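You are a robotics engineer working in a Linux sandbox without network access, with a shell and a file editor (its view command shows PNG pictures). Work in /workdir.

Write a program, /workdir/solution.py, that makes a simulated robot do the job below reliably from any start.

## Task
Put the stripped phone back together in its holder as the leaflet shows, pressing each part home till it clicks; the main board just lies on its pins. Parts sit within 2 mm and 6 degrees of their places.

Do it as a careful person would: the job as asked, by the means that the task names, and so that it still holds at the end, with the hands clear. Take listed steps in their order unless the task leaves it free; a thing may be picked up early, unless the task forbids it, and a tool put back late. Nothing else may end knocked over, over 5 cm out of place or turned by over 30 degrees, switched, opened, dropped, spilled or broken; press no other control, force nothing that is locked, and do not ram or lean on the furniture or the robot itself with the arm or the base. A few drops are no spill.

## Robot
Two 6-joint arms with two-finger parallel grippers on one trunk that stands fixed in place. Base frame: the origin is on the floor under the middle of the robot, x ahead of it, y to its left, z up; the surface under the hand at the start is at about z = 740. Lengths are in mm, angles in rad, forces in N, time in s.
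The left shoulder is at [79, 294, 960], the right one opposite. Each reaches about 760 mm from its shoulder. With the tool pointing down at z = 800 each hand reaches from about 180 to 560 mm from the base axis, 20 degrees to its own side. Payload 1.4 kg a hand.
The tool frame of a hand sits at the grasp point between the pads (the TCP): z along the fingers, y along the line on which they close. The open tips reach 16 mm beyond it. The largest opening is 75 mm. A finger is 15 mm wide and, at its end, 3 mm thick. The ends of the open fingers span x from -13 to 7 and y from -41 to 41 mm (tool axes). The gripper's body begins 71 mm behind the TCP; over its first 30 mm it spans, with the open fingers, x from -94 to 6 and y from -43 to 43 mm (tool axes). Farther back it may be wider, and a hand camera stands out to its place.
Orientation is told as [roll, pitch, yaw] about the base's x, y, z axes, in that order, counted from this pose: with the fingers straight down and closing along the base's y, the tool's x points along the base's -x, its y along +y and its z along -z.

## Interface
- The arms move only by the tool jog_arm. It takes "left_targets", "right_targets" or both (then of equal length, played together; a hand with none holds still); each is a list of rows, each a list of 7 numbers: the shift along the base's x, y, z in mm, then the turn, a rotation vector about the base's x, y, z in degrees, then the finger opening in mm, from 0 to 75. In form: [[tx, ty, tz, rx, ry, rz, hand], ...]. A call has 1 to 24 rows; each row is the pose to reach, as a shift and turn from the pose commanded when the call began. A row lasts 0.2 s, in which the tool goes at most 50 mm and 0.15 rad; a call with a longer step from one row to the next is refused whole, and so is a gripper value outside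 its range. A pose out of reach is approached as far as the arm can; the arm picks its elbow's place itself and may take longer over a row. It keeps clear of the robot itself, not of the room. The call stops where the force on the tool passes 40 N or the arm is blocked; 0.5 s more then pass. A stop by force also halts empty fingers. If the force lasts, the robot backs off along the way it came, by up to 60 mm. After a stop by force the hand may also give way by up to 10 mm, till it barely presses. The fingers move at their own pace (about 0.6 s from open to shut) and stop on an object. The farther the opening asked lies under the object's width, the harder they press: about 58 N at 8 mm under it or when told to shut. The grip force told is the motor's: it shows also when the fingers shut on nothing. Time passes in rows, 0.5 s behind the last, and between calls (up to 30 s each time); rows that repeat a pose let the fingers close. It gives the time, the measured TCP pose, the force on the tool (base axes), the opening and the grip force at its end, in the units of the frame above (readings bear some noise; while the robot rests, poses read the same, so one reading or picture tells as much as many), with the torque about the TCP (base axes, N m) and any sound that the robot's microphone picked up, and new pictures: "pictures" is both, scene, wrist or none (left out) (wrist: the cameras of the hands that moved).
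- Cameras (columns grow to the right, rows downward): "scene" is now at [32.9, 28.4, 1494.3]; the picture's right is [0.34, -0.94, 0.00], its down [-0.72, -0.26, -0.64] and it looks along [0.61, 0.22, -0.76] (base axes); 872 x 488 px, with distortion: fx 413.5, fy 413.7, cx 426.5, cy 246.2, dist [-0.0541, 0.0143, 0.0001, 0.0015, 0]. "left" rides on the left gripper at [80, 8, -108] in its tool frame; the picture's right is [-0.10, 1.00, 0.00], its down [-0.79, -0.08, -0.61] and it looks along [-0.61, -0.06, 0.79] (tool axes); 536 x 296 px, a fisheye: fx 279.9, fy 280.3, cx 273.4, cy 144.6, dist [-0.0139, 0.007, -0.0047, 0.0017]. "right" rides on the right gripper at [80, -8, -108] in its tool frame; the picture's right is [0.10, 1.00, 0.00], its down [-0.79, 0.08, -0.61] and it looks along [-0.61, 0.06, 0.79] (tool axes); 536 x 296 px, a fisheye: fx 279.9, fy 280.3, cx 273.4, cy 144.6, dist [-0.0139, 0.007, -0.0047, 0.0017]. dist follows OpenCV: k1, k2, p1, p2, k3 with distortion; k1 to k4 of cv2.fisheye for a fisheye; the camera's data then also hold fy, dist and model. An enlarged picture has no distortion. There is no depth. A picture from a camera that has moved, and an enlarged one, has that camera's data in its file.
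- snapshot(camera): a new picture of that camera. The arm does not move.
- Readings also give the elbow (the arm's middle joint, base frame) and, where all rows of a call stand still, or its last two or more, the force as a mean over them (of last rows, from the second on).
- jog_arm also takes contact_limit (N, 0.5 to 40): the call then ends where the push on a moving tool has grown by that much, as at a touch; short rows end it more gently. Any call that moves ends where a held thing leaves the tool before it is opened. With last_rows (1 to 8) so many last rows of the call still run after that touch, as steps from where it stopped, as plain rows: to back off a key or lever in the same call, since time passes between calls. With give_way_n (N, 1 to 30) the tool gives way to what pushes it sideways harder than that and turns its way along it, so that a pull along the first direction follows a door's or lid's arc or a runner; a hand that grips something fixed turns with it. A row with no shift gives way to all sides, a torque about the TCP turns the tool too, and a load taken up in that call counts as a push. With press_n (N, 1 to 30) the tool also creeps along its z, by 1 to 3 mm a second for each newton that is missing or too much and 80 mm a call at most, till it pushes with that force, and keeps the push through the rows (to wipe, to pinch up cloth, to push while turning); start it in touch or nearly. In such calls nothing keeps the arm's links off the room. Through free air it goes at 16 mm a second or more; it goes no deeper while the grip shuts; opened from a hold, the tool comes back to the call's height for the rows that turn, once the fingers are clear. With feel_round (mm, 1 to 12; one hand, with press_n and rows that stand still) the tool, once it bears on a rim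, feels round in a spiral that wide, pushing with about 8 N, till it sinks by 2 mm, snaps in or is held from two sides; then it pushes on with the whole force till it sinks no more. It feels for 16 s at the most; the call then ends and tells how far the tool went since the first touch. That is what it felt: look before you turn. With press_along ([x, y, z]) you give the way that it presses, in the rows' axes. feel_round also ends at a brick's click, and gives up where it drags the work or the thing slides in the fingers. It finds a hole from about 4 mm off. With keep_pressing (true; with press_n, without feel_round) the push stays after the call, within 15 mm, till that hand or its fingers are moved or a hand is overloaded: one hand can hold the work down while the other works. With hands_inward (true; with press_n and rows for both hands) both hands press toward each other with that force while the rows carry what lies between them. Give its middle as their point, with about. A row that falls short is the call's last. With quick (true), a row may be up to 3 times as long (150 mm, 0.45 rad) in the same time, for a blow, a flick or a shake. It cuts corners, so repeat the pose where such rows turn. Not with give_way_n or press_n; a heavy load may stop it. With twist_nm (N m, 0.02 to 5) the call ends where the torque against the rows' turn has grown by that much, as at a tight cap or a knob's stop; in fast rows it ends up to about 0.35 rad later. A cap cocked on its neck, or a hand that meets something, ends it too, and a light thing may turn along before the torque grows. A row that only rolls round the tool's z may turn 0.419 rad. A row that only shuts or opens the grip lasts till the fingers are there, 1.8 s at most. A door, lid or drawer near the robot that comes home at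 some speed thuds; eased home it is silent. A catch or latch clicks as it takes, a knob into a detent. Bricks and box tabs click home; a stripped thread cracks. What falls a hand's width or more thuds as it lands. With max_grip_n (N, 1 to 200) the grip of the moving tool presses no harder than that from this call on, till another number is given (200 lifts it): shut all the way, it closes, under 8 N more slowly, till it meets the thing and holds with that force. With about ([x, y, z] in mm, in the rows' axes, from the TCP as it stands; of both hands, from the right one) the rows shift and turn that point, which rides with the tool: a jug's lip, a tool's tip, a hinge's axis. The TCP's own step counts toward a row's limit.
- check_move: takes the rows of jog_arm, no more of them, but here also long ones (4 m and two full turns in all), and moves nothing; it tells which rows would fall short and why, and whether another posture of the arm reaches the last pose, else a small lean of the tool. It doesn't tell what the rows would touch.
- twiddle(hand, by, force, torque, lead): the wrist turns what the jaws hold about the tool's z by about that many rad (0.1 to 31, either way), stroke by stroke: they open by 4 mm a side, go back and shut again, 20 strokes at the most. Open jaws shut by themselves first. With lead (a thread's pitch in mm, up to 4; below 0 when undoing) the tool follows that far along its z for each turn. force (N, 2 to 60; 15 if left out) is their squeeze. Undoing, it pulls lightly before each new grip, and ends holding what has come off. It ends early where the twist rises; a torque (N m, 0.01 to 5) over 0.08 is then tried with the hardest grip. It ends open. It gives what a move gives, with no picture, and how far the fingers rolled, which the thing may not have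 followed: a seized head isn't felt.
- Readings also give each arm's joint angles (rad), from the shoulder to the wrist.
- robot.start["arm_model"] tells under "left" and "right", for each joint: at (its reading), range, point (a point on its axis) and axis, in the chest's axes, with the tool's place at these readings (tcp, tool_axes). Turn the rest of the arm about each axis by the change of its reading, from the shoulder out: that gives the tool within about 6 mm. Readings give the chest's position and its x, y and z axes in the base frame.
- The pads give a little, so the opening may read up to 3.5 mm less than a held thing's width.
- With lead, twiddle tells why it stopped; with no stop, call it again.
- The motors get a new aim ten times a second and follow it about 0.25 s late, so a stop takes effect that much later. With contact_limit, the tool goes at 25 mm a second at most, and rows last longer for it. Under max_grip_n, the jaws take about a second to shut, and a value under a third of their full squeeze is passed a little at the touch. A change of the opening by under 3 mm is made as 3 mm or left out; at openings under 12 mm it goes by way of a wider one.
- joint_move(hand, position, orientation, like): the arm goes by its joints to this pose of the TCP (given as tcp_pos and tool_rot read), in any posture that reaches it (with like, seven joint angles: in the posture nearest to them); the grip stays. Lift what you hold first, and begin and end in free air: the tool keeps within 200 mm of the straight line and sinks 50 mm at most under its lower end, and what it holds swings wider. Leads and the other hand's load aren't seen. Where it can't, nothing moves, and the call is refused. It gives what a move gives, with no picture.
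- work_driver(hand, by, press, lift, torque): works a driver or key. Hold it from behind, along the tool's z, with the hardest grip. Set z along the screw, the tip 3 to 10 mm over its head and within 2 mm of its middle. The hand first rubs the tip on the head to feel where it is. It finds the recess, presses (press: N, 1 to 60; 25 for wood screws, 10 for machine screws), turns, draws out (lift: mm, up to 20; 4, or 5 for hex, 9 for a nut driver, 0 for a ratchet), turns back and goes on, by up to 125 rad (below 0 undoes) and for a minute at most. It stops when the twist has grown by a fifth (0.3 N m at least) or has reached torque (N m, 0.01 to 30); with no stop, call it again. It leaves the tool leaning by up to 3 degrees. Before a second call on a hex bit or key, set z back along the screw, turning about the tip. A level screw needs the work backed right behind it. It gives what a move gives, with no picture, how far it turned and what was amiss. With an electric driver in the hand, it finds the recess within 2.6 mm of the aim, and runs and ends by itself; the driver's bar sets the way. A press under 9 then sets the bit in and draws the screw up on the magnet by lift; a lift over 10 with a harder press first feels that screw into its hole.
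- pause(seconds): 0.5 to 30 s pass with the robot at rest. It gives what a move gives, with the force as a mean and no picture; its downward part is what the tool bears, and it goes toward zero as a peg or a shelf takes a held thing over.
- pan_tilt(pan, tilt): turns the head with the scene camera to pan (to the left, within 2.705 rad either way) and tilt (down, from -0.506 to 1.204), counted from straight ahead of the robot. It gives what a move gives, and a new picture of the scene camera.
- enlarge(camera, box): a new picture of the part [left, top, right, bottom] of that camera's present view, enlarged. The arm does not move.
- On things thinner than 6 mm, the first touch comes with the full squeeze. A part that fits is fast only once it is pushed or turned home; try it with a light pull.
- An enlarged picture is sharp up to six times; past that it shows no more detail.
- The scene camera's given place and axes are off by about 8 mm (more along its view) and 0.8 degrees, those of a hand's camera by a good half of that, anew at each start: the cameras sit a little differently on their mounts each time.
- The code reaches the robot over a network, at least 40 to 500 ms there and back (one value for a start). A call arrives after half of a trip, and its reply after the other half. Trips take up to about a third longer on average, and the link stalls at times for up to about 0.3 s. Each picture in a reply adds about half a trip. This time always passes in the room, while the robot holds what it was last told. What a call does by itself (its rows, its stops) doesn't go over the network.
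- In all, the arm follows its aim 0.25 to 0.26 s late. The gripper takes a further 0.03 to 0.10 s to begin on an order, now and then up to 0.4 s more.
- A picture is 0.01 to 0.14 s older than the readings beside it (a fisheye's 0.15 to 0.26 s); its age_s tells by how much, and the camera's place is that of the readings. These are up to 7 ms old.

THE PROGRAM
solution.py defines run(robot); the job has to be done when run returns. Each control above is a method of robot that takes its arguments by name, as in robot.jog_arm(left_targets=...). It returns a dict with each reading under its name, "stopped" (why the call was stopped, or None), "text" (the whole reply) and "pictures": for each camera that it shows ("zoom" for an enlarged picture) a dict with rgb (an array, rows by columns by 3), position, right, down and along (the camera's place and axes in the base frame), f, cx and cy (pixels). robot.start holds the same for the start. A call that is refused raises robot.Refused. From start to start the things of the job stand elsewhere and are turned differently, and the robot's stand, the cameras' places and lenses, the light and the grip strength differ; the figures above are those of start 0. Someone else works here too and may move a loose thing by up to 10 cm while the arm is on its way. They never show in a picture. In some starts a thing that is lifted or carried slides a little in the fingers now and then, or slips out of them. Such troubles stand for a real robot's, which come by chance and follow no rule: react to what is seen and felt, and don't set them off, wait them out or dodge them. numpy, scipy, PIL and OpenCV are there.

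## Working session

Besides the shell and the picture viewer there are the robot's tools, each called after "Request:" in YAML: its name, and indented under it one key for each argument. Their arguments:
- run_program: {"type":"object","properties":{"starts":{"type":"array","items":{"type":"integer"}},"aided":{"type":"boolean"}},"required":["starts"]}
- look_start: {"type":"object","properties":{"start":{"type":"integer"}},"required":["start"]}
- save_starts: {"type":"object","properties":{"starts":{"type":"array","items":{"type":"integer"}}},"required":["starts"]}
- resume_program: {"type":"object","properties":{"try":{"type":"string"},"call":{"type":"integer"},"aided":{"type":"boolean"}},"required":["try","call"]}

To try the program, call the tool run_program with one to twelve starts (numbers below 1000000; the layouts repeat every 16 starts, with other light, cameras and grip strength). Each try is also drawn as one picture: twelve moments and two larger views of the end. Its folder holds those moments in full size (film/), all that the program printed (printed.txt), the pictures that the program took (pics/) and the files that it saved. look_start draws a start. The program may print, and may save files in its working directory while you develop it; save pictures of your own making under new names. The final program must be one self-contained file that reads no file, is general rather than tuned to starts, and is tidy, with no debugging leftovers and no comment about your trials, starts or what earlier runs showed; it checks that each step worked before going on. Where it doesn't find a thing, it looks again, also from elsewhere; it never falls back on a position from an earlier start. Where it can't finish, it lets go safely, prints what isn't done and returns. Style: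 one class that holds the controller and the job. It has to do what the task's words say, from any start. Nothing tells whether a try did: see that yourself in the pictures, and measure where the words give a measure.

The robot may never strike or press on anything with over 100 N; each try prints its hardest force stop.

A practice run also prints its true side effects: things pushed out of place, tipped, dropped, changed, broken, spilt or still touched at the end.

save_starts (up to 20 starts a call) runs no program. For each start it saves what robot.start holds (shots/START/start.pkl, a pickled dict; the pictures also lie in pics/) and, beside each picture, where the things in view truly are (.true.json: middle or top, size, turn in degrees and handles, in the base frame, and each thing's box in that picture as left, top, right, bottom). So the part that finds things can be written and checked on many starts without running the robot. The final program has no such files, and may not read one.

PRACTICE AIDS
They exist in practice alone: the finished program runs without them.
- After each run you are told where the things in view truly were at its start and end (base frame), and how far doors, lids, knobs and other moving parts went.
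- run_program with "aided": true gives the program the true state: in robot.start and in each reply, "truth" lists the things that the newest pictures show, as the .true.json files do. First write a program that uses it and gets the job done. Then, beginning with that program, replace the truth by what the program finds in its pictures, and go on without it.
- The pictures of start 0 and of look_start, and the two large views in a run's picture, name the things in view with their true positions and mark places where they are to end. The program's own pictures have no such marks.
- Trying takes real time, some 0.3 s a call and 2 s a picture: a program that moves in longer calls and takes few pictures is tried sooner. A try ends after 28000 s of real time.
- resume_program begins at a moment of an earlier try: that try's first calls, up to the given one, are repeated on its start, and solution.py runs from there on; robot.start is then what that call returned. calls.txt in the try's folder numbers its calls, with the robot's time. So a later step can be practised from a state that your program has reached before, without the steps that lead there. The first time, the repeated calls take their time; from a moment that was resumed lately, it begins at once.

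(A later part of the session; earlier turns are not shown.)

```bash
cd /workdir && sed -n 1,420p p4.py
```

```text
# ------------------------------------------------------------------------------------------ the job

SAFE = 38.0
HOVER = 16.0
PROUD = 1.5
PRESSES = (12, 16, 19)
PARKED = np.array([-0.3, 0.05, 1.8, 1.25, 1.57, -0.3])
WOBBLE = variances(0.7, 0.7, 0.7, 0.004, 0.004, 0.004)
STEPS_FOR_A_PART = 40


class Trouble(Exception):
    """A step has not worked."""


class PhoneAssembly:
    """Finds the parts, and puts them into the phone one by one.

    A Kalman filter holds the phone's place in the base frame and, for each arm, the offsets of its joints, of its
    camera, and what remains near its present posture. Every picture of a thing at a known height corrects it.
    """

    def __init__(self, robot):
        self.robot = robot
        self.reading = robot.start
        self.arms = [self.new_arm(name, 4 + 18 * k) for k, name in enumerate(("left", "right"))]
        self.frames = {name: np.array(picture["rgb"].shape[1::-1]) for name, picture in robot.start["pictures"].items()}
        self.pans = [0.0, 0.2, -0.2]
        self.state = np.zeros(40)
        self.spread = variances(12, 12, 12, 0.02, *np.repeat([0.035, 0.035, 0.8, 0.006, 0.7, 0.004] * 2, 3))
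        self.landmark = None
        self.head_error = np.eye(4)
        self.adrift = True
        self.jolted = True
        self.bench = []
        self.places = {}
        self.vague = set()
        self.misses = []
        self.plan = None
        self.clicks = 0
        self.presses = 0
        self.popped = False
        self.done = []
        self.phone = HOLDER.model

    def new_arm(self, name, first):
        model, picture = self.reading["arm_model"][name], self.reading["pictures"][name]
        zero, (low, high) = np.array(model["at"])[JOINTS], np.array(model["range"])[JOINTS].T
        return Record(name=name, side=1 if name == "right" else -1, zero=zero,
                      low=low + [0.12, 0.12, 0.35, 0.12, 0.12, 0.12], high=high - 0.12,
                      axes=np.array(model["axis"])[JOINTS], points=np.array(model["point"])[JOINTS],
                      tool=axes_at(model["tool_axes"], model["tcp"]),
                      chest=axes_at(self.reading["chest axes"], self.reading["chest position"]),
                      lens=Record(f=picture["f"], centre=np.array([picture["cx"], picture["cy"]])),
                      mount=inv(tool_read(self.reading, name)) @ camera_of(picture),
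                      offsets=slice(first, first + 6), slack=slice(first + 6, first + 12),
                      local=slice(first + 12, first + 18),
                      command=zero, angles=zero, opening=min(75.0, self.reading[name + "_opening"]),
                      friction=FRICTION.copy(), calibrated=False, load=None)

    # -- the whole job

    def run(self):
        try:
            for name in PARTS:
                self.assemble(name)
        except Trouble as trouble:
            print(f"Given up: {trouble}. Not fitted: {', '.join(name for name in PARTS if name not in self.done)}.")
        else:
            print("The phone is back together.")
        finally:
            self.stand_clear()

    def assemble(self, name):
        """Take the step that the state of things calls for, till the part is home."""
        self.clicks, self.presses, self.misses = 0, 0, []
        for step in itertools.count():
            if name in self.done and not self.popped:
                return
            if step == STEPS_FOR_A_PART:
                raise Trouble(f"the {name} does not go home")
            try:
                self.next_step(name)
            except (Trouble, LinAlgError) as trouble:
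                print(f"With the {name}: {trouble}.")

    def next_step(self, name):
        untried = [arm for arm in self.arms if not arm.calibrated]
        if self.jolted:
            self.anchor()
        elif self.adrift:
            self.survey()
        elif untried:
            self.calibrate(untried[0])
        elif self.plan and self.plan.arm.load:
            self.deliver(self.plan.arm)
        elif name in self.done:
            self.press_again(self.plan.arm)
        elif self.is_home(name):
            self.done.append(name)
            self.places.pop(name, None)
            self.phone = joined([(self.phone, np.eye(4)), (PARTS[name].model, PARTS[name].seat)])
        elif name not in self.places:
            self.find(name)
        elif self.worth_pressing(name):
            self.press_home(self.plan.arm, name)
        else:
            self.pick(name)

    def is_home(self, name):
        """Whether the part has clicked or, if it is one that does not, is seen to lie flat in its place."""
        if PARTS[name].clicks:
            return self.clicks > 0
        return self.in_guides(name) and self.astray(name, self.places[name])[1] < 1.2

    def worth_pressing(self, name):
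        return self.in_guides(name) and self.presses < 3

    def stand_clear(self):
        """Lay down what is still held, and take the hands away."""
        for arm in self.arms * 2:
            try:
                if arm.load:
                    self.set_aside(arm)
                self.park(arm)
            except Trouble as trouble:
                print(f"In standing clear: {trouble}.")

    # -- where things are

    def tool(self, arm, angles=None, change=0):
        state = self.state + change
        angles = arm.angles if angles is None else angles
        flange = forward(arm, angles + state[arm.offsets])[0]
        return inv(pose(*state[:4])) @ flange @ motion(state[arm.slack] + state[arm.local])

    def camera(self, arm, change=0):
        return self.tool(arm, change=change) @ arm.mount

    def offset(self, arm, held, goal):
        return twist_of(inv(goal) @ self.tool(arm) @ held)

    def angles_for(self, arm, tool):
        flange = pose(*self.state[:4]) @ tool @ inv(motion(self.state[arm.slack] + self.state[arm.local]))
        angles = backward(arm, flange)
        return None if angles is None else angles - self.state[arm.offsets]

    def nearest(self, arm, tool, room=0.13):
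        """The angles for that pose, drawn toward the shoulder as far as is needed to reach it."""
        inward = (apply(inv(pose(*self.state[:4])) @ arm.chest, arm.points[0]) - tool[:3, 3]) * [1, 1, 0]
        for share in np.arange(0, 0.4, 0.02):
            angles = self.angles_for(arm, pose(*inward * share) @ tool)
            if leeway(arm, angles) > room:
                return angles
        raise Trouble("the place is out of reach")

    def width(self, arm):
        return self.reading[arm.name + "_opening"]

    def lowest(self, arm, angles):
        """The height of the lowest point of the hand and of what it holds."""
        points = hand_points(self.width(arm))
        if arm.load:
            points = np.vstack([points, self.corners(arm.load.name, arm.load.place)])
        return apply(self.tool(arm, angles), points)[:, 2].min()

    def raised(self, arm, angles, height):
        """These angles with the shoulder raised till nothing is under that height."""
        for _ in range(3):
            angles = angles - SHOULDER * max(0, height - self.lowest(arm, angles)) / 540
        return angles

    def corners(self, name, place, margin=0):
        size = PARTS[name].size
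        return apply(place, prism(rect(0, 0, *size[:2] + 2 * margin), 0, size[2]))

    def things(self, but=None):
        """The holder with what is fitted, and the loose parts, as (model, pose) pairs."""
        parts = [(PARTS[name].model, place) for name, place in self.places.items() if name != but]
        return [(self.phone, np.eye(4))] + parts

    def clearance(self, points, but=None):
        return min(gap(model, apply(inv(place), points)) for model, place in self.things(but) + self.bench)

    def ground(self, name, place, margin=-2):
        """The height of the highest thing under a part at that place."""
        reach = PARTS[name].size[:2] / 2 + margin
        x, y = np.meshgrid(*(np.linspace(-side, side, 3 + int(side / 3)) for side in reach))
        above = apply(levelled(place, 100), np.c_[x.ravel(), y.ravel(), np.zeros(x.size)])
        return 100 - min(trace(model, apply(inv(there), above), np.tile(-there[2, :3], (x.size, 1)))[0].min()
                         for model, there in self.things(name) + self.bench)

    def astray(self, name, place):
        """How far the corners of a part at that place are from their seat: sideways, and in height."""
        seat = PARTS[name].seat
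        if PARTS[name].turns != 1:
            pitch = 2 * np.pi / (PARTS[name].turns or 360)
            seat = seat @ pose(yaw=pitch * np.rint(yaw_of(place) / pitch))
        errors = np.abs(self.corners(name, place) - self.corners(name, seat))[:4]
        return errors[:, :2].max(), errors[:, 2].max()

    def in_guides(self, name):
        if name not in self.places or name in self.vague:
            return False
        item, place = PARTS[name], self.places[name]
        aside, above = self.astray(name, place)
        return aside < 1.7 and above < item.mouth + 2.5 and (tilt_of(place) < 0.16 or not item.clicks)

    def settled(self, arm, name, place):
        """That pose, drawn along the line of sight toward the height at which a part stands in its guides, if it
        fits them better there: a picture tells the distance of a small part least well."""
        item, ray = PARTS[name], place[:3, 3] - self.camera(arm)[:3, 3]
        doubt = item.clicks * 40 / item.size.max() / norm(ray)
        slide = ray * np.clip((item.seat[2, 3] + PROUD - place[2, 3]) / ray[2], -doubt, doubt)
        return min((pose(*share * slide) @ place for share in (0, 0.5, 1)), key=lambda there: self.astray(name, there))

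    def room_for(self, name, tool, width, least, most):
        """How much wider than a part the fingers may open at that pose, between these limits."""
        for spare in np.arange(least, most + 4):
            if self.clearance(apply(tool, hand_points(width + spare)), name) < 0.3:
                break
        return max(least, spare - 3)

    # -- moving

    def play(self, arm, path, opening=None, **options):
        """Command these joint angles, one set to a row, with rows between where they lie far apart."""
        arm.opening = arm.opening if opening is None else float(np.clip(opening, 0, 75))
        path = list(np.clip(path, arm.low - 0.06, arm.high + 0.06))
        path = [angles for start, end in zip([arm.command, *path], path)
                for angles in self.steps(arm, start, end, 3 if options.get("quick") else 1)]
        for first in range(0, len(path), 24):
            start, stretch = forward(arm, arm.command)[0], path[first:first + 24]
            rows = [[*shift_and_turn(start, forward(arm, angles)[0]) * np.repeat([1, 180 / np.pi], 3), arm.opening]
                    for angles in stretch]
            self.order("jog_arm", **{arm.name + "_targets": np.array(rows).tolist()}, **options)
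            arm.command = stretch[-1]
            halted = self.reading["stopped"] or "out of reach" in self.reading["text"]
            if halted:
                self.jolted = True
                for each in self.arms:
                    each.command = each.angles
            if arm.load and self.width(arm) < arm.load.width - 4:
                self.lose(arm.load.name, self.tool(arm) @ arm.load.place)
                arm.load = None
                raise Trouble("it has slipped out of the fingers")
            if halted:
                raise Trouble(f"the {arm.name} arm was stopped")

    def anchor(self):
        """Lift the hands free and command the poses that they have: after a stop it is not known from where
        the rows count."""
        self.jolted = False
        for arm in self.arms:
            self.lift(arm, HOVER)
            arm.command, arm.friction = arm.angles, FRICTION.copy()
            self.order("joint_move", hand=arm.name, position=self.reading[arm.name + "_tcp_pos"],
                       orientation=self.reading[arm.name + "_tool_rot"], like=self.reading[arm.name + "_joint angles"])

    def order(self, control, **arguments):
        try:
            self.take(getattr(self.robot, control)(**arguments))
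        except self.robot.Refused as refusal:
            raise Trouble(f"a move was refused ({refusal})") from refusal

    def take(self, reading):
        """Take in new readings; what was learned about a posture fades as the arm leaves it."""
        self.reading = reading
        heard = str(reading.get("heard"))
        clicks = self.clicks + heard.count("snap") - heard.count("pop")
        self.clicks, self.popped = max(clicks, 0), self.popped or clicks < 0
        for arm in self.arms:
            angles = backward(arm, tool_read(reading, arm.name), self.joints(arm))
            angles = self.joints(arm) if angles is None else angles
            kept = np.exp(-norm(angles - arm.angles) / 0.3)
            self.state[arm.local] *= kept
            self.spread[arm.local] *= kept
            self.spread[:, arm.local] *= kept
            self.spread[arm.local, arm.local] += (1 - kept ** 2) * WOBBLE
            arm.angles = angles

    def joints(self, arm):
        return np.array(self.reading[arm.name + "_joint angles"])[JOINTS]

    def steps(self, arm, start, end, pace=1):
        move = shift_and_turn(forward(arm, start)[0], forward(arm, end)[0])
        size = max(norm(move[:3]) / 40, norm(move[3:]) / 0.125, np.abs(end - start).max() / 0.125)
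        return ramp(start, end, int(size / pace) + 1)

    def move(self, arm, *corners, opening=None):
        """Go through these sets of angles, and in the end as much farther as friction holds the joints back."""
        corners = [arm.command, *corners]
        path = [angles for start, end in zip(corners, corners[1:]) if norm(end - start) > 1e-3
                for angles in self.steps(arm, start, end)]
        goal, way = corners[-1], np.zeros(6)
        for angles in [arm.angles, *path]:
            way = np.where(np.abs(goal - angles) > 0.012, np.sign(goal - angles), way)
        beyond = goal + SLIDING_SHARE * way * arm.friction[(way > 0).astype(int), np.arange(6)]
        self.play(arm, path + [beyond] * 2 + [goal], opening)

    def travel(self, arm, goal, opening=None):
        """Go to these angles over everything on the mat, with the other arm out of the way."""
        for other in self.arms:
            if other is not arm and goal is not PARKED:
                self.park(other)
        way = [arm.command, *self.steps(arm, arm.command, goal)]
        if self.bench:
            way = [self.raised(arm, angles, SAFE) for angles in way]
        self.move(arm, *way, goal, opening=opening)

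    def park(self, arm):
        if norm(arm.command - PARKED) > 0.01:
            self.travel(arm, PARKED)

    def lift(self, arm, height):
        """Raise the shoulder till the hand and its load are really that high."""
        for more in (10, 18, 26):
            if self.lowest(arm, arm.angles) < height:
                self.move(arm, self.raised(arm, arm.angles, height + more))

    def strained(self, arm):
        return np.abs((arm.command - arm.angles) / FRICTION.mean(0)).max() > 0.15

    def relax(self, arm):
        """Take the strain off the joints, so that their play rests in its middle."""
        if self.strained(arm):
            self.play(arm, [arm.angles])

    def nudge(self, arm, step):
        """Turn joints by small steps with a pulse that just overcomes their friction, and learn how great that is."""
        rest, before, way = arm.angles, self.joints(arm), np.sign(step)
        kind = (way > 0).astype(int), np.arange(6)
        self.play(arm, [rest + way * arm.friction[kind] + step / PULSE_SHARE, rest], quick=True)
        gone = (self.joints(arm) - before) * way
        short = np.where(gone < 0.0015, np.abs(step) + 0.001, np.abs(step) - gone) * np.abs(way)
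        arm.friction[kind] = np.clip(arm.friction[kind] + 0.8 * np.clip(short, -0.007, 0.007),
                                     0.5 * FRICTION[kind], 2 * FRICTION[kind])

    def line_up(self, arm, held, goal, weights, tolerance, above=0.0):
        """Nudge a pose in the hand to a goal, or so far above it that lowering the shoulder takes it there.
        The weights say what each part of the error counts. It ends where no nudge promises to gain the tolerance."""
        known = arm.friction.copy()
        for attempt in range(24):
            error, slope = slopes(lambda change: twist_of(inv(goal) @ self.tool(arm, arm.angles + change) @ held), 6)
            mix = np.eye(6)
            if above:
                mix[:, 2] -= slope[:, 1] / slope[2, 1] * (np.arange(6) != 2)
            mix *= np.array(weights)[:, None]
            error, slope = mix @ error - [0, 0, weights[2] * above, 0, 0, 0], mix @ slope
            left, step = min(self.corrections(arm, error, slope), key=lambda option: option[0])
            if error @ error - left > (tolerance * (1 + attempt / 6)) ** 2:
                if np.abs(step).max() > 0.03:
                    self.move(arm, arm.angles + step * np.where(SHOULDER & (step > 0), 0.6, 1))
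                else:
                    self.nudge(arm, step * np.where(SHOULDER & (step > 0), 0.8, 1))
            elif norm(error) > 2.5 + tolerance:
                break
            elif self.strained(arm):
                self.relax(arm)
            else:
                # So many nudges mean an obstacle, which tells nothing about the friction.
                arm.friction = known if attempt > 12 else arm.friction
                return
        self.jolted = True
        raise Trouble("the hand does not line up")

    def corrections(self, arm, error, slope):
        """For each choice of joints: the squared error to be expected after their best step, and that step."""
        least, most = np.minimum(arm.low - arm.angles, 0), np.maximum(arm.high - arm.angles, 0)
        for chosen in map(np.array, itertools.product([False, True], repeat=6)):
            step, free = np.zeros(6), chosen.copy()
            for _ in range(2):
                share = slope[:, free]
                rest = error + slope @ (step * ~free)
                step[free] = -solve(share.T @ share + 60 * np.eye(free.sum()), share.T @ rest)
                free &= (least < step) & (step < most)
                step = np.clip(step, least, most)
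            yield norm(error + slope @ step) ** 2 + 0.4 * norm(slope * SCATTER * chosen) ** 2, step

    def hover(self, arm, tool, height, opening=None):
        """Come to rest over a pose of the tool, with only the shoulder raised."""
        self.travel(arm, self.raised(arm, self.nearest(arm, tool, 0), height), opening)

    def touch_down(self, arm, held, goal, shake=True):
        """Lower the shoulder alone till the hand bears lightly, and shake the friction out of the wrist."""
        aim = arm.angles + SHOULDER * (arm.friction[1, 1] + 0.006 + self.offset(arm, held, goal)[2] / 500)
        ways = [[1, 0, 0, 1, 1, 1], [-1, 0, 0, 1, -1, -1], [1, 0, 0, -1, 1, -1], [-1, 0, 0, -1, -1, 1]]
        shaking = list(aim + arm.friction.mean(0) * [0.8, 0, 0, 1, 1, 1] * ways) if shake else []
        self.play(arm, ramp(arm.angles, aim, 5) + [aim] * 2 + shaking + [aim])
        self.unsettle(arm)

    def unsettle(self, arm):
        """A push bends the arm by more than its readings tell, and may shift the holder."""
        self.spread[arm.local, arm.local] += 2 * WOBBLE
        self.spread[:4, :4] += variances(0.4, 0.4, 0, 0.003)

    def set_fingers(self, arm, opening):
        self.play(arm, [arm.command] * 3, opening)

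    # -- looking

    def enlarge(self, camera, middle, width, height):
        limit = self.frames[camera]
        size = np.minimum([width, height], limit)
        corner = np.clip(middle - size / 2, 0, limit - size)
        reply = self.robot.enlarge(camera=camera, box=[int(value) for value in (*corner, *corner + size)])
        return view_of(reply["pictures"]["zoom"])

    def look(self, arm, points, widest=200):
        """An enlarged picture of these points from a hand's camera."""
        self.relax(arm)
        seen = apply(inv(self.camera(arm)), points)
        aside = norm(seen[:, :2], axis=1, keepdims=True)
        spots = seen[:, :2] / aside * np.arctan2(aside, seen[:, 2:]) * arm.lens.f + arm.lens.centre
        size = np.clip(np.ptp(spots, axis=0).max(), 90, widest)
        return self.enlarge(arm.name, (spots.min(0) + spots.max(0)) / 2, size, size)

    def scene_of(self, arm, but=None):
```

```bash
cd /workdir && sed -n 420,883p p4.py
```

```text
    def scene_of(self, arm, but=None):
        """What a hand's camera sees besides a part, or without a name besides the holder, in that camera's axes."""
        back = inv(self.camera(arm))
        tool = back @ self.tool(arm)
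        things = self.things(but) + self.bench if but else self.things()[1:]
        scene = [(model, back @ place) for model, place in things]
        if arm.load and arm.load.name != but:
            scene.append((PARTS[arm.load.name].model, tool @ arm.load.place))
        return scene + hand_scene(tool, self.width(arm))

    def match(self, view, name, others, guess, *priors):
        """Fit a part, or without a name the holder; a later, wider prior counts where it fits clearly better."""
        model, best = PARTS[name].model if name else self.phone, Record(share=-1, count=1)
        for prior in priors:
            if best.share < 0.85:
                result = fit(view, lambda place: outline(view, model, place, others), guess, prior)
                if result.share > best.share + 0.1 and result.share * result.count >= best.share * best.count:
                    best = result
        return best

    def observe(self, arm, view, name, place, *owns, needed=0.6):
        """Fit a thing near a place that is known to within one of its own covariances.
        Corrects the filter, and gives the pose in the phone's axes; None if it is not there."""
        def mismatch(change, seen):
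            return twist_of(inv(seen) @ inv(self.camera(arm, change)) @ place)

        guess = inv(self.camera(arm)) @ place
        slope = slopes(lambda change: mismatch(change, guess), 40)[1]
        priors = [slope @ self.spread @ slope.T + own for own in owns]
        result = self.match(view, name, self.scene_of(arm, name), guess, *priors)
        if result.share < needed:
            return None
        gain = self.spread @ slope.T @ inv(result.prior)
        change = np.zeros(40)
        for _ in range(4):
            change = gain @ (slope @ change - mismatch(change, result.place))
        self.state = self.state + change
        self.spread = self.spread - gain @ (result.prior - result.spread) @ gain.T
        return self.camera(arm) @ result.place

    def observe_holder(self, arm, view):
        for looseness in (0, 1):
            self.spread[:4, :4] += looseness * variances(2.5, 2.5, 0, 0.02)
            if self.observe(arm, view, None, np.eye(4), 1e-6 * np.eye(6), needed=0.5) is not None:
                return
        self.adrift = True
        raise Trouble("the holder is not where it was")

    def overview(self):
        """A picture of the mat from the head, with the holder's pose in it."""
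        for arm in self.arms:
            self.park(arm)
        self.order("pan_tilt", pan=self.pans[0], tilt=0.97)
        view = view_of(self.reading["pictures"]["scene"])
        holder = search(view, HOLDER, inv(view.given) @ pose(500, 0, 740 - MAT), (220, 320))[0][1]
        view = self.close_up(holder, 640)
        result = self.match(view, None, [], holder, variances(4, 4, 14, 0.015, 0.015, 0.06))
        if result.share < 0.55:
            self.pans.append(self.pans.pop(0))
            raise Trouble("the holder is not to be seen")
        return view, result.place

    def close_up(self, place, width):
        """An enlarged picture from the head, about that wide at a pose in its camera's axes."""
        view = view_of(self.reading["pictures"]["scene"])
        return self.enlarge("scene", project(view, place[:3, 3]), *np.array([1, 0.56]) * width * view.f / place[2, 3])

    def sharpened(self, view, holder):
        return mosaic(view, [self.close_up(holder @ pose(x, 0, STAND), 380) for x in (-135, 135)])

    def survey(self):
        """Find the holder with the scene camera: the first time with all parts, later to follow where it went."""
        view, holder = self.overview()
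        self.landmark = pose(*(view.given @ holder)[:3, 3], yaw_of(view.given @ holder))
        if not self.bench:
            self.state[:4] = *self.landmark[:3, 3], yaw_of(self.landmark)
            self.take_stock(self.sharpened(view, holder), holder)
        shift = levelled(inv(pose(*self.state[:4])) @ self.head_error @ self.landmark, 0)
        if norm(twist_of(shift) * [1, 1, 0, 0, 0, 80]) > 4:
            moved = pose(*self.state[:4]) @ shift
            self.state[:4] = *moved[:3, 3], yaw_of(moved)
            self.spread[:4, :4] += variances(2, 2, 0, 0.015)
            self.bench = [(model, inv(shift) @ place) for model, place in self.bench]
            self.places = {name: place if self.in_guides(name) else inv(shift) @ place
                           for name, place in self.places.items()}
        self.adrift = False
        return view, holder

    def take_stock(self, view, holder):
        """Find the parts, the plainest to see first: the cover lies on the mat, the others on small stands."""
        self.bench = [(BENCH, np.eye(4))]
        levels = {name: MAT if name == "back cover" else STAND for name in PARTS}
        options = [(score, name, inv(holder) @ place) for name, item in PARTS.items()
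                   for score, place in search(view, item, holder @ pose(z=levels[name]), (290, 150), count=8)]
        for _, name, place in sorted(options, key=lambda option: -option[0]):
            if name not in self.places and self.ground(name, place) < MAT + 1:
                self.places[name] = place
                if levels[name] == STAND:
                    stand = prism(rect(0, 0, *0.8 * PARTS[name].size[:2]), MAT - STAND, 0)
                    self.bench.append((build((stand, "mat"), shade=0), place))

    def lose(self, name, place):
        """A part is gone from that place."""
        self.places.pop(name, None)
        self.misses.append(place)

    def find(self, name):
        """Seek a part all over the bench, and note the likeliest place: near where it was, and not yet tried."""
        view, holder = self.survey()
        view, item = self.sharpened(view, holder), PARTS[name]
        scene = [(model, holder @ place) for model, place in self.things() + self.bench[:1]]
        options = [(0.45, levelled(last, self.ground(name, last))) for last in self.misses[:1]]
        for score, place in search(view, item, holder @ pose(z=STAND), (310, 170), count=10):
            place = self.rested(name, inv(holder) @ place, inv(holder)[:3, 3])
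            way = apart(place, self.misses[0]) if self.misses else 0
            options.append((score + 0.6 * evidence(view, item.model, holder @ place, scene) - way / 1500, place))
        tries = [sum(apart(place, miss) < 10 for miss in self.misses[1:]) for _, place in options]
        self.places[name] = options[np.argmax([score - 0.25 * tried for (score, _), tried in zip(options, tries)])][1]
        self.vague.add(name)
        if any(tries):
            self.pans.append(self.pans.pop(0))

    def rested(self, name, place, eye):
        """That pose, moved along the line of sight from above till it lies on something."""
        ray = (place[:3, 3] - eye) / (place[2, 3] - eye[2])
        for z in np.arange(10, MAT - 8, -2):
            there = pose(*ray * (z - place[2, 3])) @ place
            if self.ground(name, there) > z - 1:
                break
        return levelled(there, z)

    def spot(self, arm, name):
        """Measure where a part lies with a hand's camera; if it is not just where it was thought, seek it nearby."""
        item, place = PARTS[name], self.places[name]
        if name not in self.vague:
            turn, tilted = 0.04 if item.turns else 1e-3, tilt_of(place) > 0.03
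            own = variances(2, 2, 1, 0.05, 0.05, turn) if tilted else variances(2, 2, 0.2, 0.004, 0.004, turn)
            found = self.observe(arm, self.look(arm, self.corners(name, place, 8)), name, place, own, needed=0.76)
            if found is not None:
                return found
        view, camera = self.look(arm, self.corners(name, place, 30)), self.camera(arm)
        guesses = search(view, item, inv(camera) @ levelled(place, place[2, 3]), (35, 35), count=3)
        best = self.likeliest(arm, view, name, [inv(camera) @ place] + [guess for _, guess in guesses])
        self.vague.discard(name)
        if best.worth > max(0.6, 0.8 - 0.07 * len(self.misses)):
            found = self.observe(arm, view, name, camera @ best.place, self.loosely(name, best.place, 6))
            if found is not None:
                ground = self.ground(name, found)
                return levelled(found, ground) if tilt_of(found) < 0.1 and abs(found[2, 3] - ground) < 2 else found
        self.lose(name, place)
        raise Trouble("it is not where it was")

    def likeliest(self, arm, view, name, guesses):
        """The best fit of a part near any of these guesses; if it is not a good one, the part may lie aslant."""
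        item, scene = PARTS[name], self.scene_of(arm, name)

        def tried(guess):
            result = self.match(view, name, scene, guess, self.loosely(name, guess, 6))
            explained = evidence(view, item.model, result.place, scene)
            result.worth = result.share * min(1, result.count / 45) + 0.5 * explained
            return result

        results = sorted(map(tried, guesses), key=lambda result: -result.worth)
        if results[0].share < 0.88:
            top = pose(z=item.size[2])
            turns = [(0.5, 0, 0), (-0.5, 0, 0), (0, 0.5, 0), (0, -0.5, 0), (0, 0, 1.57), (0, 0, 3.14), (0, 0, -1.57)]
            results += [tried(results[0].place @ top @ motion([0, 0, 0, *turn]) @ inv(top)) for turn in turns]
        return max(results, key=lambda result: result.worth)

    def loosely(self, name, seen, along):
        """The covariance of a part that may lie aslant, and that much nearer to the camera or farther."""
        ray = inv(seen)[:3, 3] / norm(seen[:3, 3])
        spread = variances(1.5, 1.5, 1.5, 0.15, 0.15, 0.08 if PARTS[name].turns else 1e-3)
        spread[:3, :3] += along ** 2 * np.outer(ray, ray)
        return spread

    def seen_in_hand(self, arm, view):
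        load = arm.load
        result = self.match(view, load.name, self.scene_of(arm, load.name), inv(arm.mount) @ load.taken,
                            load.spread, load.spread + load.slide)
        if result.share < 0.4:
            raise Trouble("it is not clear how it sits in the fingers")
        return arm.mount @ result.place

    def check_load(self, arm, view):
        """Measure how the part sits in the fingers; if it seems to have slid, look again before another background."""
        load, place = arm.load, self.seen_in_hand(arm, view)
        if differ(load.place, place, load.spread):
            self.lift(arm, self.lowest(arm, arm.angles) + 3)
            view = self.look(arm, self.corners(load.name, self.tool(arm) @ place, 10))
            first, place = place, self.seen_in_hand(arm, view)
            if differ(load.place, place, load.spread):
                if differ(first, place, load.spread):
                    raise Trouble("it is not clear how it sits in the fingers")
                load.taken = place
        load.place = place

    def look_over(self, arm, name):
        """Look at a part's seat, and at the part if it is in the fingers."""
        points = self.corners(name, PARTS[name].seat, 20)
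        if arm.load:
            points = np.vstack([points, self.corners(name, self.tool(arm) @ arm.load.place, 3)])
        view = self.look(arm, points, 230)
        self.observe_holder(arm, view)
        if arm.load:
            self.check_load(arm, view)
        return view

    def inspect(self, arm, name):
        """See how a part lies at its seat."""
        self.vague.add(name)
        self.play(arm, [arm.angles], max(arm.opening, 60))
        view, place = self.look_over(arm, name), self.places[name]
        own = variances(0.8, 0.8, 1.2, 0.05, 0.05, 0.035 if PARTS[name].turns else 1e-3)
        found = self.observe(arm, view, name, levelled(place, PARTS[name].seat[2, 3] + 1), own, 7 * own, needed=0.5)
        if found is None:
            raise Trouble("it is not to be seen in its seat")
        self.vague.remove(name)
        self.places[name] = self.settled(arm, name, found)

    def calibrate(self, arm):
        """Find how the hand's camera sits from the fingers, and the joints' offsets from views of the holder."""
        self.travel(arm, self.nearest(arm, fingers_at((arm.side * 170, -85, 50), arm.side * -1.0, -0.4, 0)), 66)
        view = self.look(arm, apply(self.tool(arm), [[6, -48, 20], [6, 48, 20], [-40, 0, -22]]))
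        result = fit(view, lambda place: finger_outline(view, self.width(arm), place), inv(arm.mount),
                     carried(variances(4, 4, 6, 0.008, 0.008, 0.008), arm.mount))
        if result.share < 0.8:
            raise Trouble("the fingers are not to be seen")
        arm.mount = inv(result.place)
        for number, (y, z, turn, lean) in enumerate([(-35, 60, -1.2, -0.5), (-35, 45, 0.4, 0.3), (10, 30, 0, 0.55)]):
            self.travel(arm, self.nearest(arm, fingers_at((0, y, z), arm.side * turn, lean, 0)), 75)
            view = self.look(arm, stack(rect(0, 0, 70, 150), 0))
            if number == 0:
                holder = self.camera(arm) @ search(view, HOLDER, inv(self.camera(arm)), (50, 50), 0.14)[0][1]
                self.absorb(arm, inv(holder) @ self.tool(arm))
            self.observe_holder(arm, view)
        self.head_error = pose(*self.state[:4]) @ inv(self.landmark)
        arm.calibrated = True

    def absorb(self, arm, tool):
        """Move the state, without making it surer, so that the tool has about that pose."""
        for _ in range(3):
            error, slope = slopes(lambda change: twist_of(inv(tool) @ self.tool(arm, change=change)), 40)
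            own = variances(1, 1, 10, 0.05, 0.05, 0.05)
            self.state = self.state - self.spread @ slope.T @ solve(slope @ self.spread @ slope.T + own, error)

    # -- planning

    def grasps(self, name):
        """The ways to hold a part, the best first: a hand that leans back a little sees and grips best.
        Where the part has been sought in vain, another side is preferred."""
        item, found, failed = PARTS[name], [], self.plan if len(self.misses) > 1 else None
        turns = np.radians(np.arange(0, 360, 90 if item.turns else 15))
        for lean, arm, turn in itertools.product(np.radians(np.arange(-34, 45, 4)), self.arms, turns):
            width = item.size[int(abs(np.sin(turn)) > 0.5)]
            frame = pose(z=item.size[2], yaw=turn) @ pose(y=-item.back)
            in_vain = failed is not None and arm is failed.arm and np.cos(turn - failed.turn) > 0.7
            if width < 66:
                found.append(Record(arm=arm, turn=turn, lean=lean, width=width, frame=frame,
                                    tool=frame @ fingers_at((0, 0, 0), 0, lean, item.grip),
                                    cost=1.3 * abs(lean + 0.25) - 0.3 + 0.6 * in_vain))
        return sorted(found, key=lambda grasp: grasp.cost)

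    def strain(self, name, grasp, place, spare=3.5):
        """What it costs to be near the end of the arm's reach, and near other things, with the part at that place."""
        room = leeway(grasp.arm, self.angles_for(grasp.arm, place @ grasp.tool))
        if room < 0.02:
            return np.inf
        clear = self.clearance(apply(place @ grasp.tool, hand_points(grasp.width + spare)), name)
        return 250 * max(0, 0.14 - room) ** 2 + 2.5 * max(0, 0.8 - clear)

    def best_way(self, name, grasps, start, goal):
        """The cheapest plan to take the part from a place to a goal."""
        turns, best = PARTS[name].turns or 12, Record(total=np.inf)
        for grasp in grasps:
            if grasp.cost >= best.total:
                break
            cost = grasp.cost + self.strain(name, grasp, goal @ pose(z=PARTS[name].mouth / 2))
            for number in sorted(range(turns), key=lambda number: min(number, turns - number)):
                place = start @ pose(yaw=2 * np.pi * number / turns)
                total = cost + self.strain(name, grasp, place, 6) if cost < best.total else np.inf
                if total < best.total:
                    best = Record(**vars(grasp), start=place, goal=goal, total=total)
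        return best

    def make_plan(self, name):
        """How to take a part to its seat, or else to a free place on the mat where it lies better."""
        seat, start, grasps = PARTS[name].seat, self.places[name], self.grasps(name)
        direct = self.best_way(name, grasps, start, seat)
        if direct.total < 1.6:
            return direct
        taking = [grasp for grasp in grasps if self.strain(name, grasp, start, 6) < 4]
        putting = [grasp for grasp in grasps if self.strain(name, grasp, seat @ pose(z=PARTS[name].mouth / 2)) < 4]
        options = [(direct.total, direct)]
        for stop in self.free_places(name, start):
            first = self.best_way(name, taking, start, stop)
            if first.total < np.inf:
                second = min(self.best_way(name, putting, stop, seat).total, 6 + 3 * abs(yaw_of(stop)))
                options.append((0.5 + max(first.total, 0) + max(second, 0) + abs(yaw_of(stop)) / 4, first))
        total, plan = min(options, key=lambda option: option[0])
        if total == np.inf:
            self.lose(name, start)
            raise Trouble("it is out of reach")
        return plan

    def outdated(self, name, plan):
        """Whether the part lies too differently from what a plan took for granted."""
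        place = self.places[name]
        return (np.abs(self.corners(name, place) - self.corners(name, plan.start)).max() > 12
                or self.strain(name, plan, place, 6) > self.strain(name, plan, plan.start, 6) + 4)

    def free_places(self, name, near):
        """For each way round, the two free places for a part on the mat that lie nearest to a pose."""
        mat = self.bench[0][1]
        spots = [mat @ pose(x, y, MAT) for x in range(-220, 221, 20) for y in range(-80, 61, 20)]
        spots = sorted((spot for spot in spots if abs(spot[0, 3]) > 70), key=lambda spot: apart(spot, near))
        for yaw in np.radians(np.arange(-180, 180, 20)):
            turned = (pose(*spot[:3, 3], yaw) for spot in spots[:40])
            yield from itertools.islice((place for place in turned if self.ground(name, place, 7) < MAT + 1), 2)

    # -- the steps

    def pick(self, name):
        plan = self.plan = self.make_plan(name)
        arm, item, place = plan.arm, PARTS[name], plan.start
        spare = min(self.room_for(name, place @ plan.tool, plan.width, 6, 26), 75 - plan.width)
        height = self.corners(name, place)[:, 2].max() + (24 if name in self.vague else 14)
        self.places[name] = place
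        self.hover(arm, place @ plan.tool, height, plan.width + spare)
        place = self.places[name] = self.spot(arm, name)
        if self.worth_pressing(name) or self.outdated(name, plan):
            return
        held, goal = inv(plan.tool) @ plan.frame, place @ plan.frame
        across = 0.4 if spare > 12 else 0.7
        self.line_up(arm, held, goal, [across, 0.5, 0.05, 12, 10, 10], 0.9, above=12)
        grounded = self.clearance(apply(pose(z=-1) @ place @ plan.tool, hand_points(self.width(arm))), name) < 0
        if spare < 16 or grounded:
            self.line_up(arm, held, goal, [across, 0.5, 0.4, 10, 10, 10], 0.7, above=item.grip + 3)
        if grounded:
            self.touch_down(arm, held, goal, shake=False)
            self.relax(arm)
        else:
            self.line_up(arm, held, goal, [across, 0.5, 0.9, 10, 10, 10], 0.5)
        self.close_on(arm, name)
        taken = held @ inv(motion(self.offset(arm, held, goal) * [0, 1, 1, 1, 0, 0])) @ inv(plan.frame)
        spread = variances(0.25, 0.6, 0.6, 0.04, 0.02, 0.01 if item.turns else 1e-3)
        slide = variances(0.3, 2.5, 2, 0.25, 0.13, 0.03 if item.turns else 1e-3)
        arm.load = Record(name=name, taken=taken, place=taken, width=self.width(arm), origin=self.places.pop(name),
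                          spread=carried(spread, plan.frame), slide=carried(slide, plan.frame), goal=plan.goal, tries=0)
        self.presses, self.misses = 0, []

    def close_on(self, arm, name):
        """Shut the fingers slowly, so that the part stays level, and then firmly."""
        self.play(arm, [arm.command] * 10, 0, max_grip_n=3)
        self.play(arm, [arm.command] * 3, 0, max_grip_n=22)
        if not -2.5 < self.width(arm) - self.plan.width < 1.5:
            self.set_fingers(arm, max(self.width(arm), self.plan.width) + 6)
            self.lift(arm, self.corners(name, self.places[name])[:, 2].max() + 5)
            raise Trouble("the fingers did not take it squarely")

    def deliver(self, arm):
        """Take the part to its goal; if that fails again and again, lay it down to take it anew."""
        load = arm.load
        load.tries += 1
        if load.tries > 2:
            self.set_aside(arm)
        elif load.goal is not PARTS[load.name].seat:
            self.set_down(arm, load.goal)
        else:
            self.insert(arm, load.name)
            self.release(arm)
            if not self.clicks:
                self.inspect(arm, load.name)

    def set_aside(self, arm):
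        """Lay the part on the mat near where it was taken, best turned as it belongs."""
        load = arm.load
        self.set_down(arm, min(self.free_places(load.name, load.origin), default=load.origin,
                               key=lambda place: self.strain(load.name, self.plan, place, 8) + abs(yaw_of(place))))

    def set_down(self, arm, place):
        name, held = arm.load.name, inv(self.plan.tool)
        held[:3, 3] = arm.load.place[:3, 3]
        self.hover(arm, place @ inv(held), place[2, 3] + HOVER)
        with suppress(Trouble):
            self.line_up(arm, held, place, [0.4, 0.4, 0.1, 15, 15, 5], 1.0, above=6)
        if arm.load:
            self.touch_down(arm, held, place, shake=False)
            self.release(arm)
            self.places[name] = levelled(self.places[name], place[2, 3])

    def insert(self, arm, name):
        """Line the part up over its seat and lower it, till it is seen to stand in its guides."""
        item = PARTS[name]
        mouth, reach = item.seat @ pose(z=item.mouth), item.size[:2] / 2
        weights = [1, 1, 0.12, max(reach[1], 14), reach[0], norm(reach) if item.turns else 2]
        self.hover(arm, mouth @ self.plan.tool, item.seat[2, 3] + HOVER)
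        self.look_over(arm, name)
        self.line_up(arm, arm.load.place, mouth, weights, 0.7, above=6)
        for allowed in (1.0, 1.2, 1.5, 1.9):
            self.look_over(arm, name)
            self.line_up(arm, arm.load.place, mouth, weights, 0.25, above=5)
            self.touch_down(arm, arm.load.place, item.seat)
            self.look_over(arm, name)
            place = self.settled(arm, name, self.tool(arm) @ arm.load.place)
            if self.clicks or self.astray(name, place)[0] < allowed * max(1, item.mouth / 2.7):
                return
            self.lift(arm, mouth[2, 3] + 2)
        raise Trouble("it does not find its guides")

    def release(self, arm):
        self.relax(arm)
        name, place = arm.load.name, self.tool(arm) @ arm.load.place
        self.places[name], arm.load = place, None
        self.vague.add(name)
        self.set_fingers(arm, self.width(arm) + self.room_for(name, self.tool(arm), self.width(arm), 4.2, 14))
        self.lift(arm, self.corners(name, place)[:, 2].max() + 5)
        self.unsettle(arm)

    def press_home(self, arm, name):
        """Press the part till it clicks; one that does not click is only touched, to make it settle."""
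        self.presses += 1
        self.vague.add(name)
        self.press(arm, name, PRESSES if PARTS[name].clicks else (4,))
        if not self.clicks:
            self.inspect(arm, name)

    def press_again(self, arm):
        """A fitted part has popped out of its seat: press them again, the nearest first, till one clicks."""
        self.clicks = 0
        for name in sorted(self.done, key=lambda name: apart(PARTS[name].seat, PARTS[self.done[-1]].seat)):
            if PARTS[name].clicks and not self.clicks:
                self.press(arm, name, PRESSES[:2])
        self.popped = False
        if not self.clicks:
            raise Trouble("a part was heard to pop, but none clicks again")

    def press(self, arm, name, forces):
        """Press on the part's top with the fingertips, which lean forward so that they bear on nothing else."""
        item = PARTS[name]
        top = item.seat @ pose(z=item.size[2] + 1)
        tools = [fingers_at((0, 0, 0), turn, lean, 0.01) for turn in (self.plan.turn, 0)
                 for lean in np.arange(max(self.plan.lean, 0.07), 0.85, 0.07)]
        held = inv(max(tools, key=lambda tool: min(0.05, leeway(arm, self.angles_for(arm, top @ tool)))))
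        offset = self.offset(arm, held, top)
        if norm(offset[:2]) > 20 or norm(offset[3:]) > 0.17:
            self.hover(arm, top @ inv(held), top[2, 3] + 12, 60)
            self.look_over(arm, name)
        self.set_fingers(arm, 12 if item.size.max() >= 18 else 4)
        self.line_up(arm, held, top, [1, 1, 0.1, 5, 5, 2], 0.7, above=7)
        self.touch_down(arm, held, top, shake=False)
        if norm(self.offset(arm, held, top)[:2]) < 0.3 * item.size[:2].min():
            self.push(arm, held, forces)
        self.lift(arm, top[2, 3] + 5)

    def push(self, arm, held, forces):
        """Bear on a pose in the hand harder and harder, till something clicks."""
        rest, (tool, jacobian) = arm.command, forward(arm, arm.angles)
        give = jacobian.T @ np.r_[0, 0, -1, np.cross(tool[:3, :3] @ held[:3, 3], [0, 0, -1])] / STIFFNESS
        for force in forces:
            if not self.clicks:
                self.play(arm, ramp(arm.command, rest + force * give, 3) + [rest + force * give] * 2)
        self.play(arm, ramp(arm.command, rest, 2) + [arm.angles])
        self.unsettle(arm)
```

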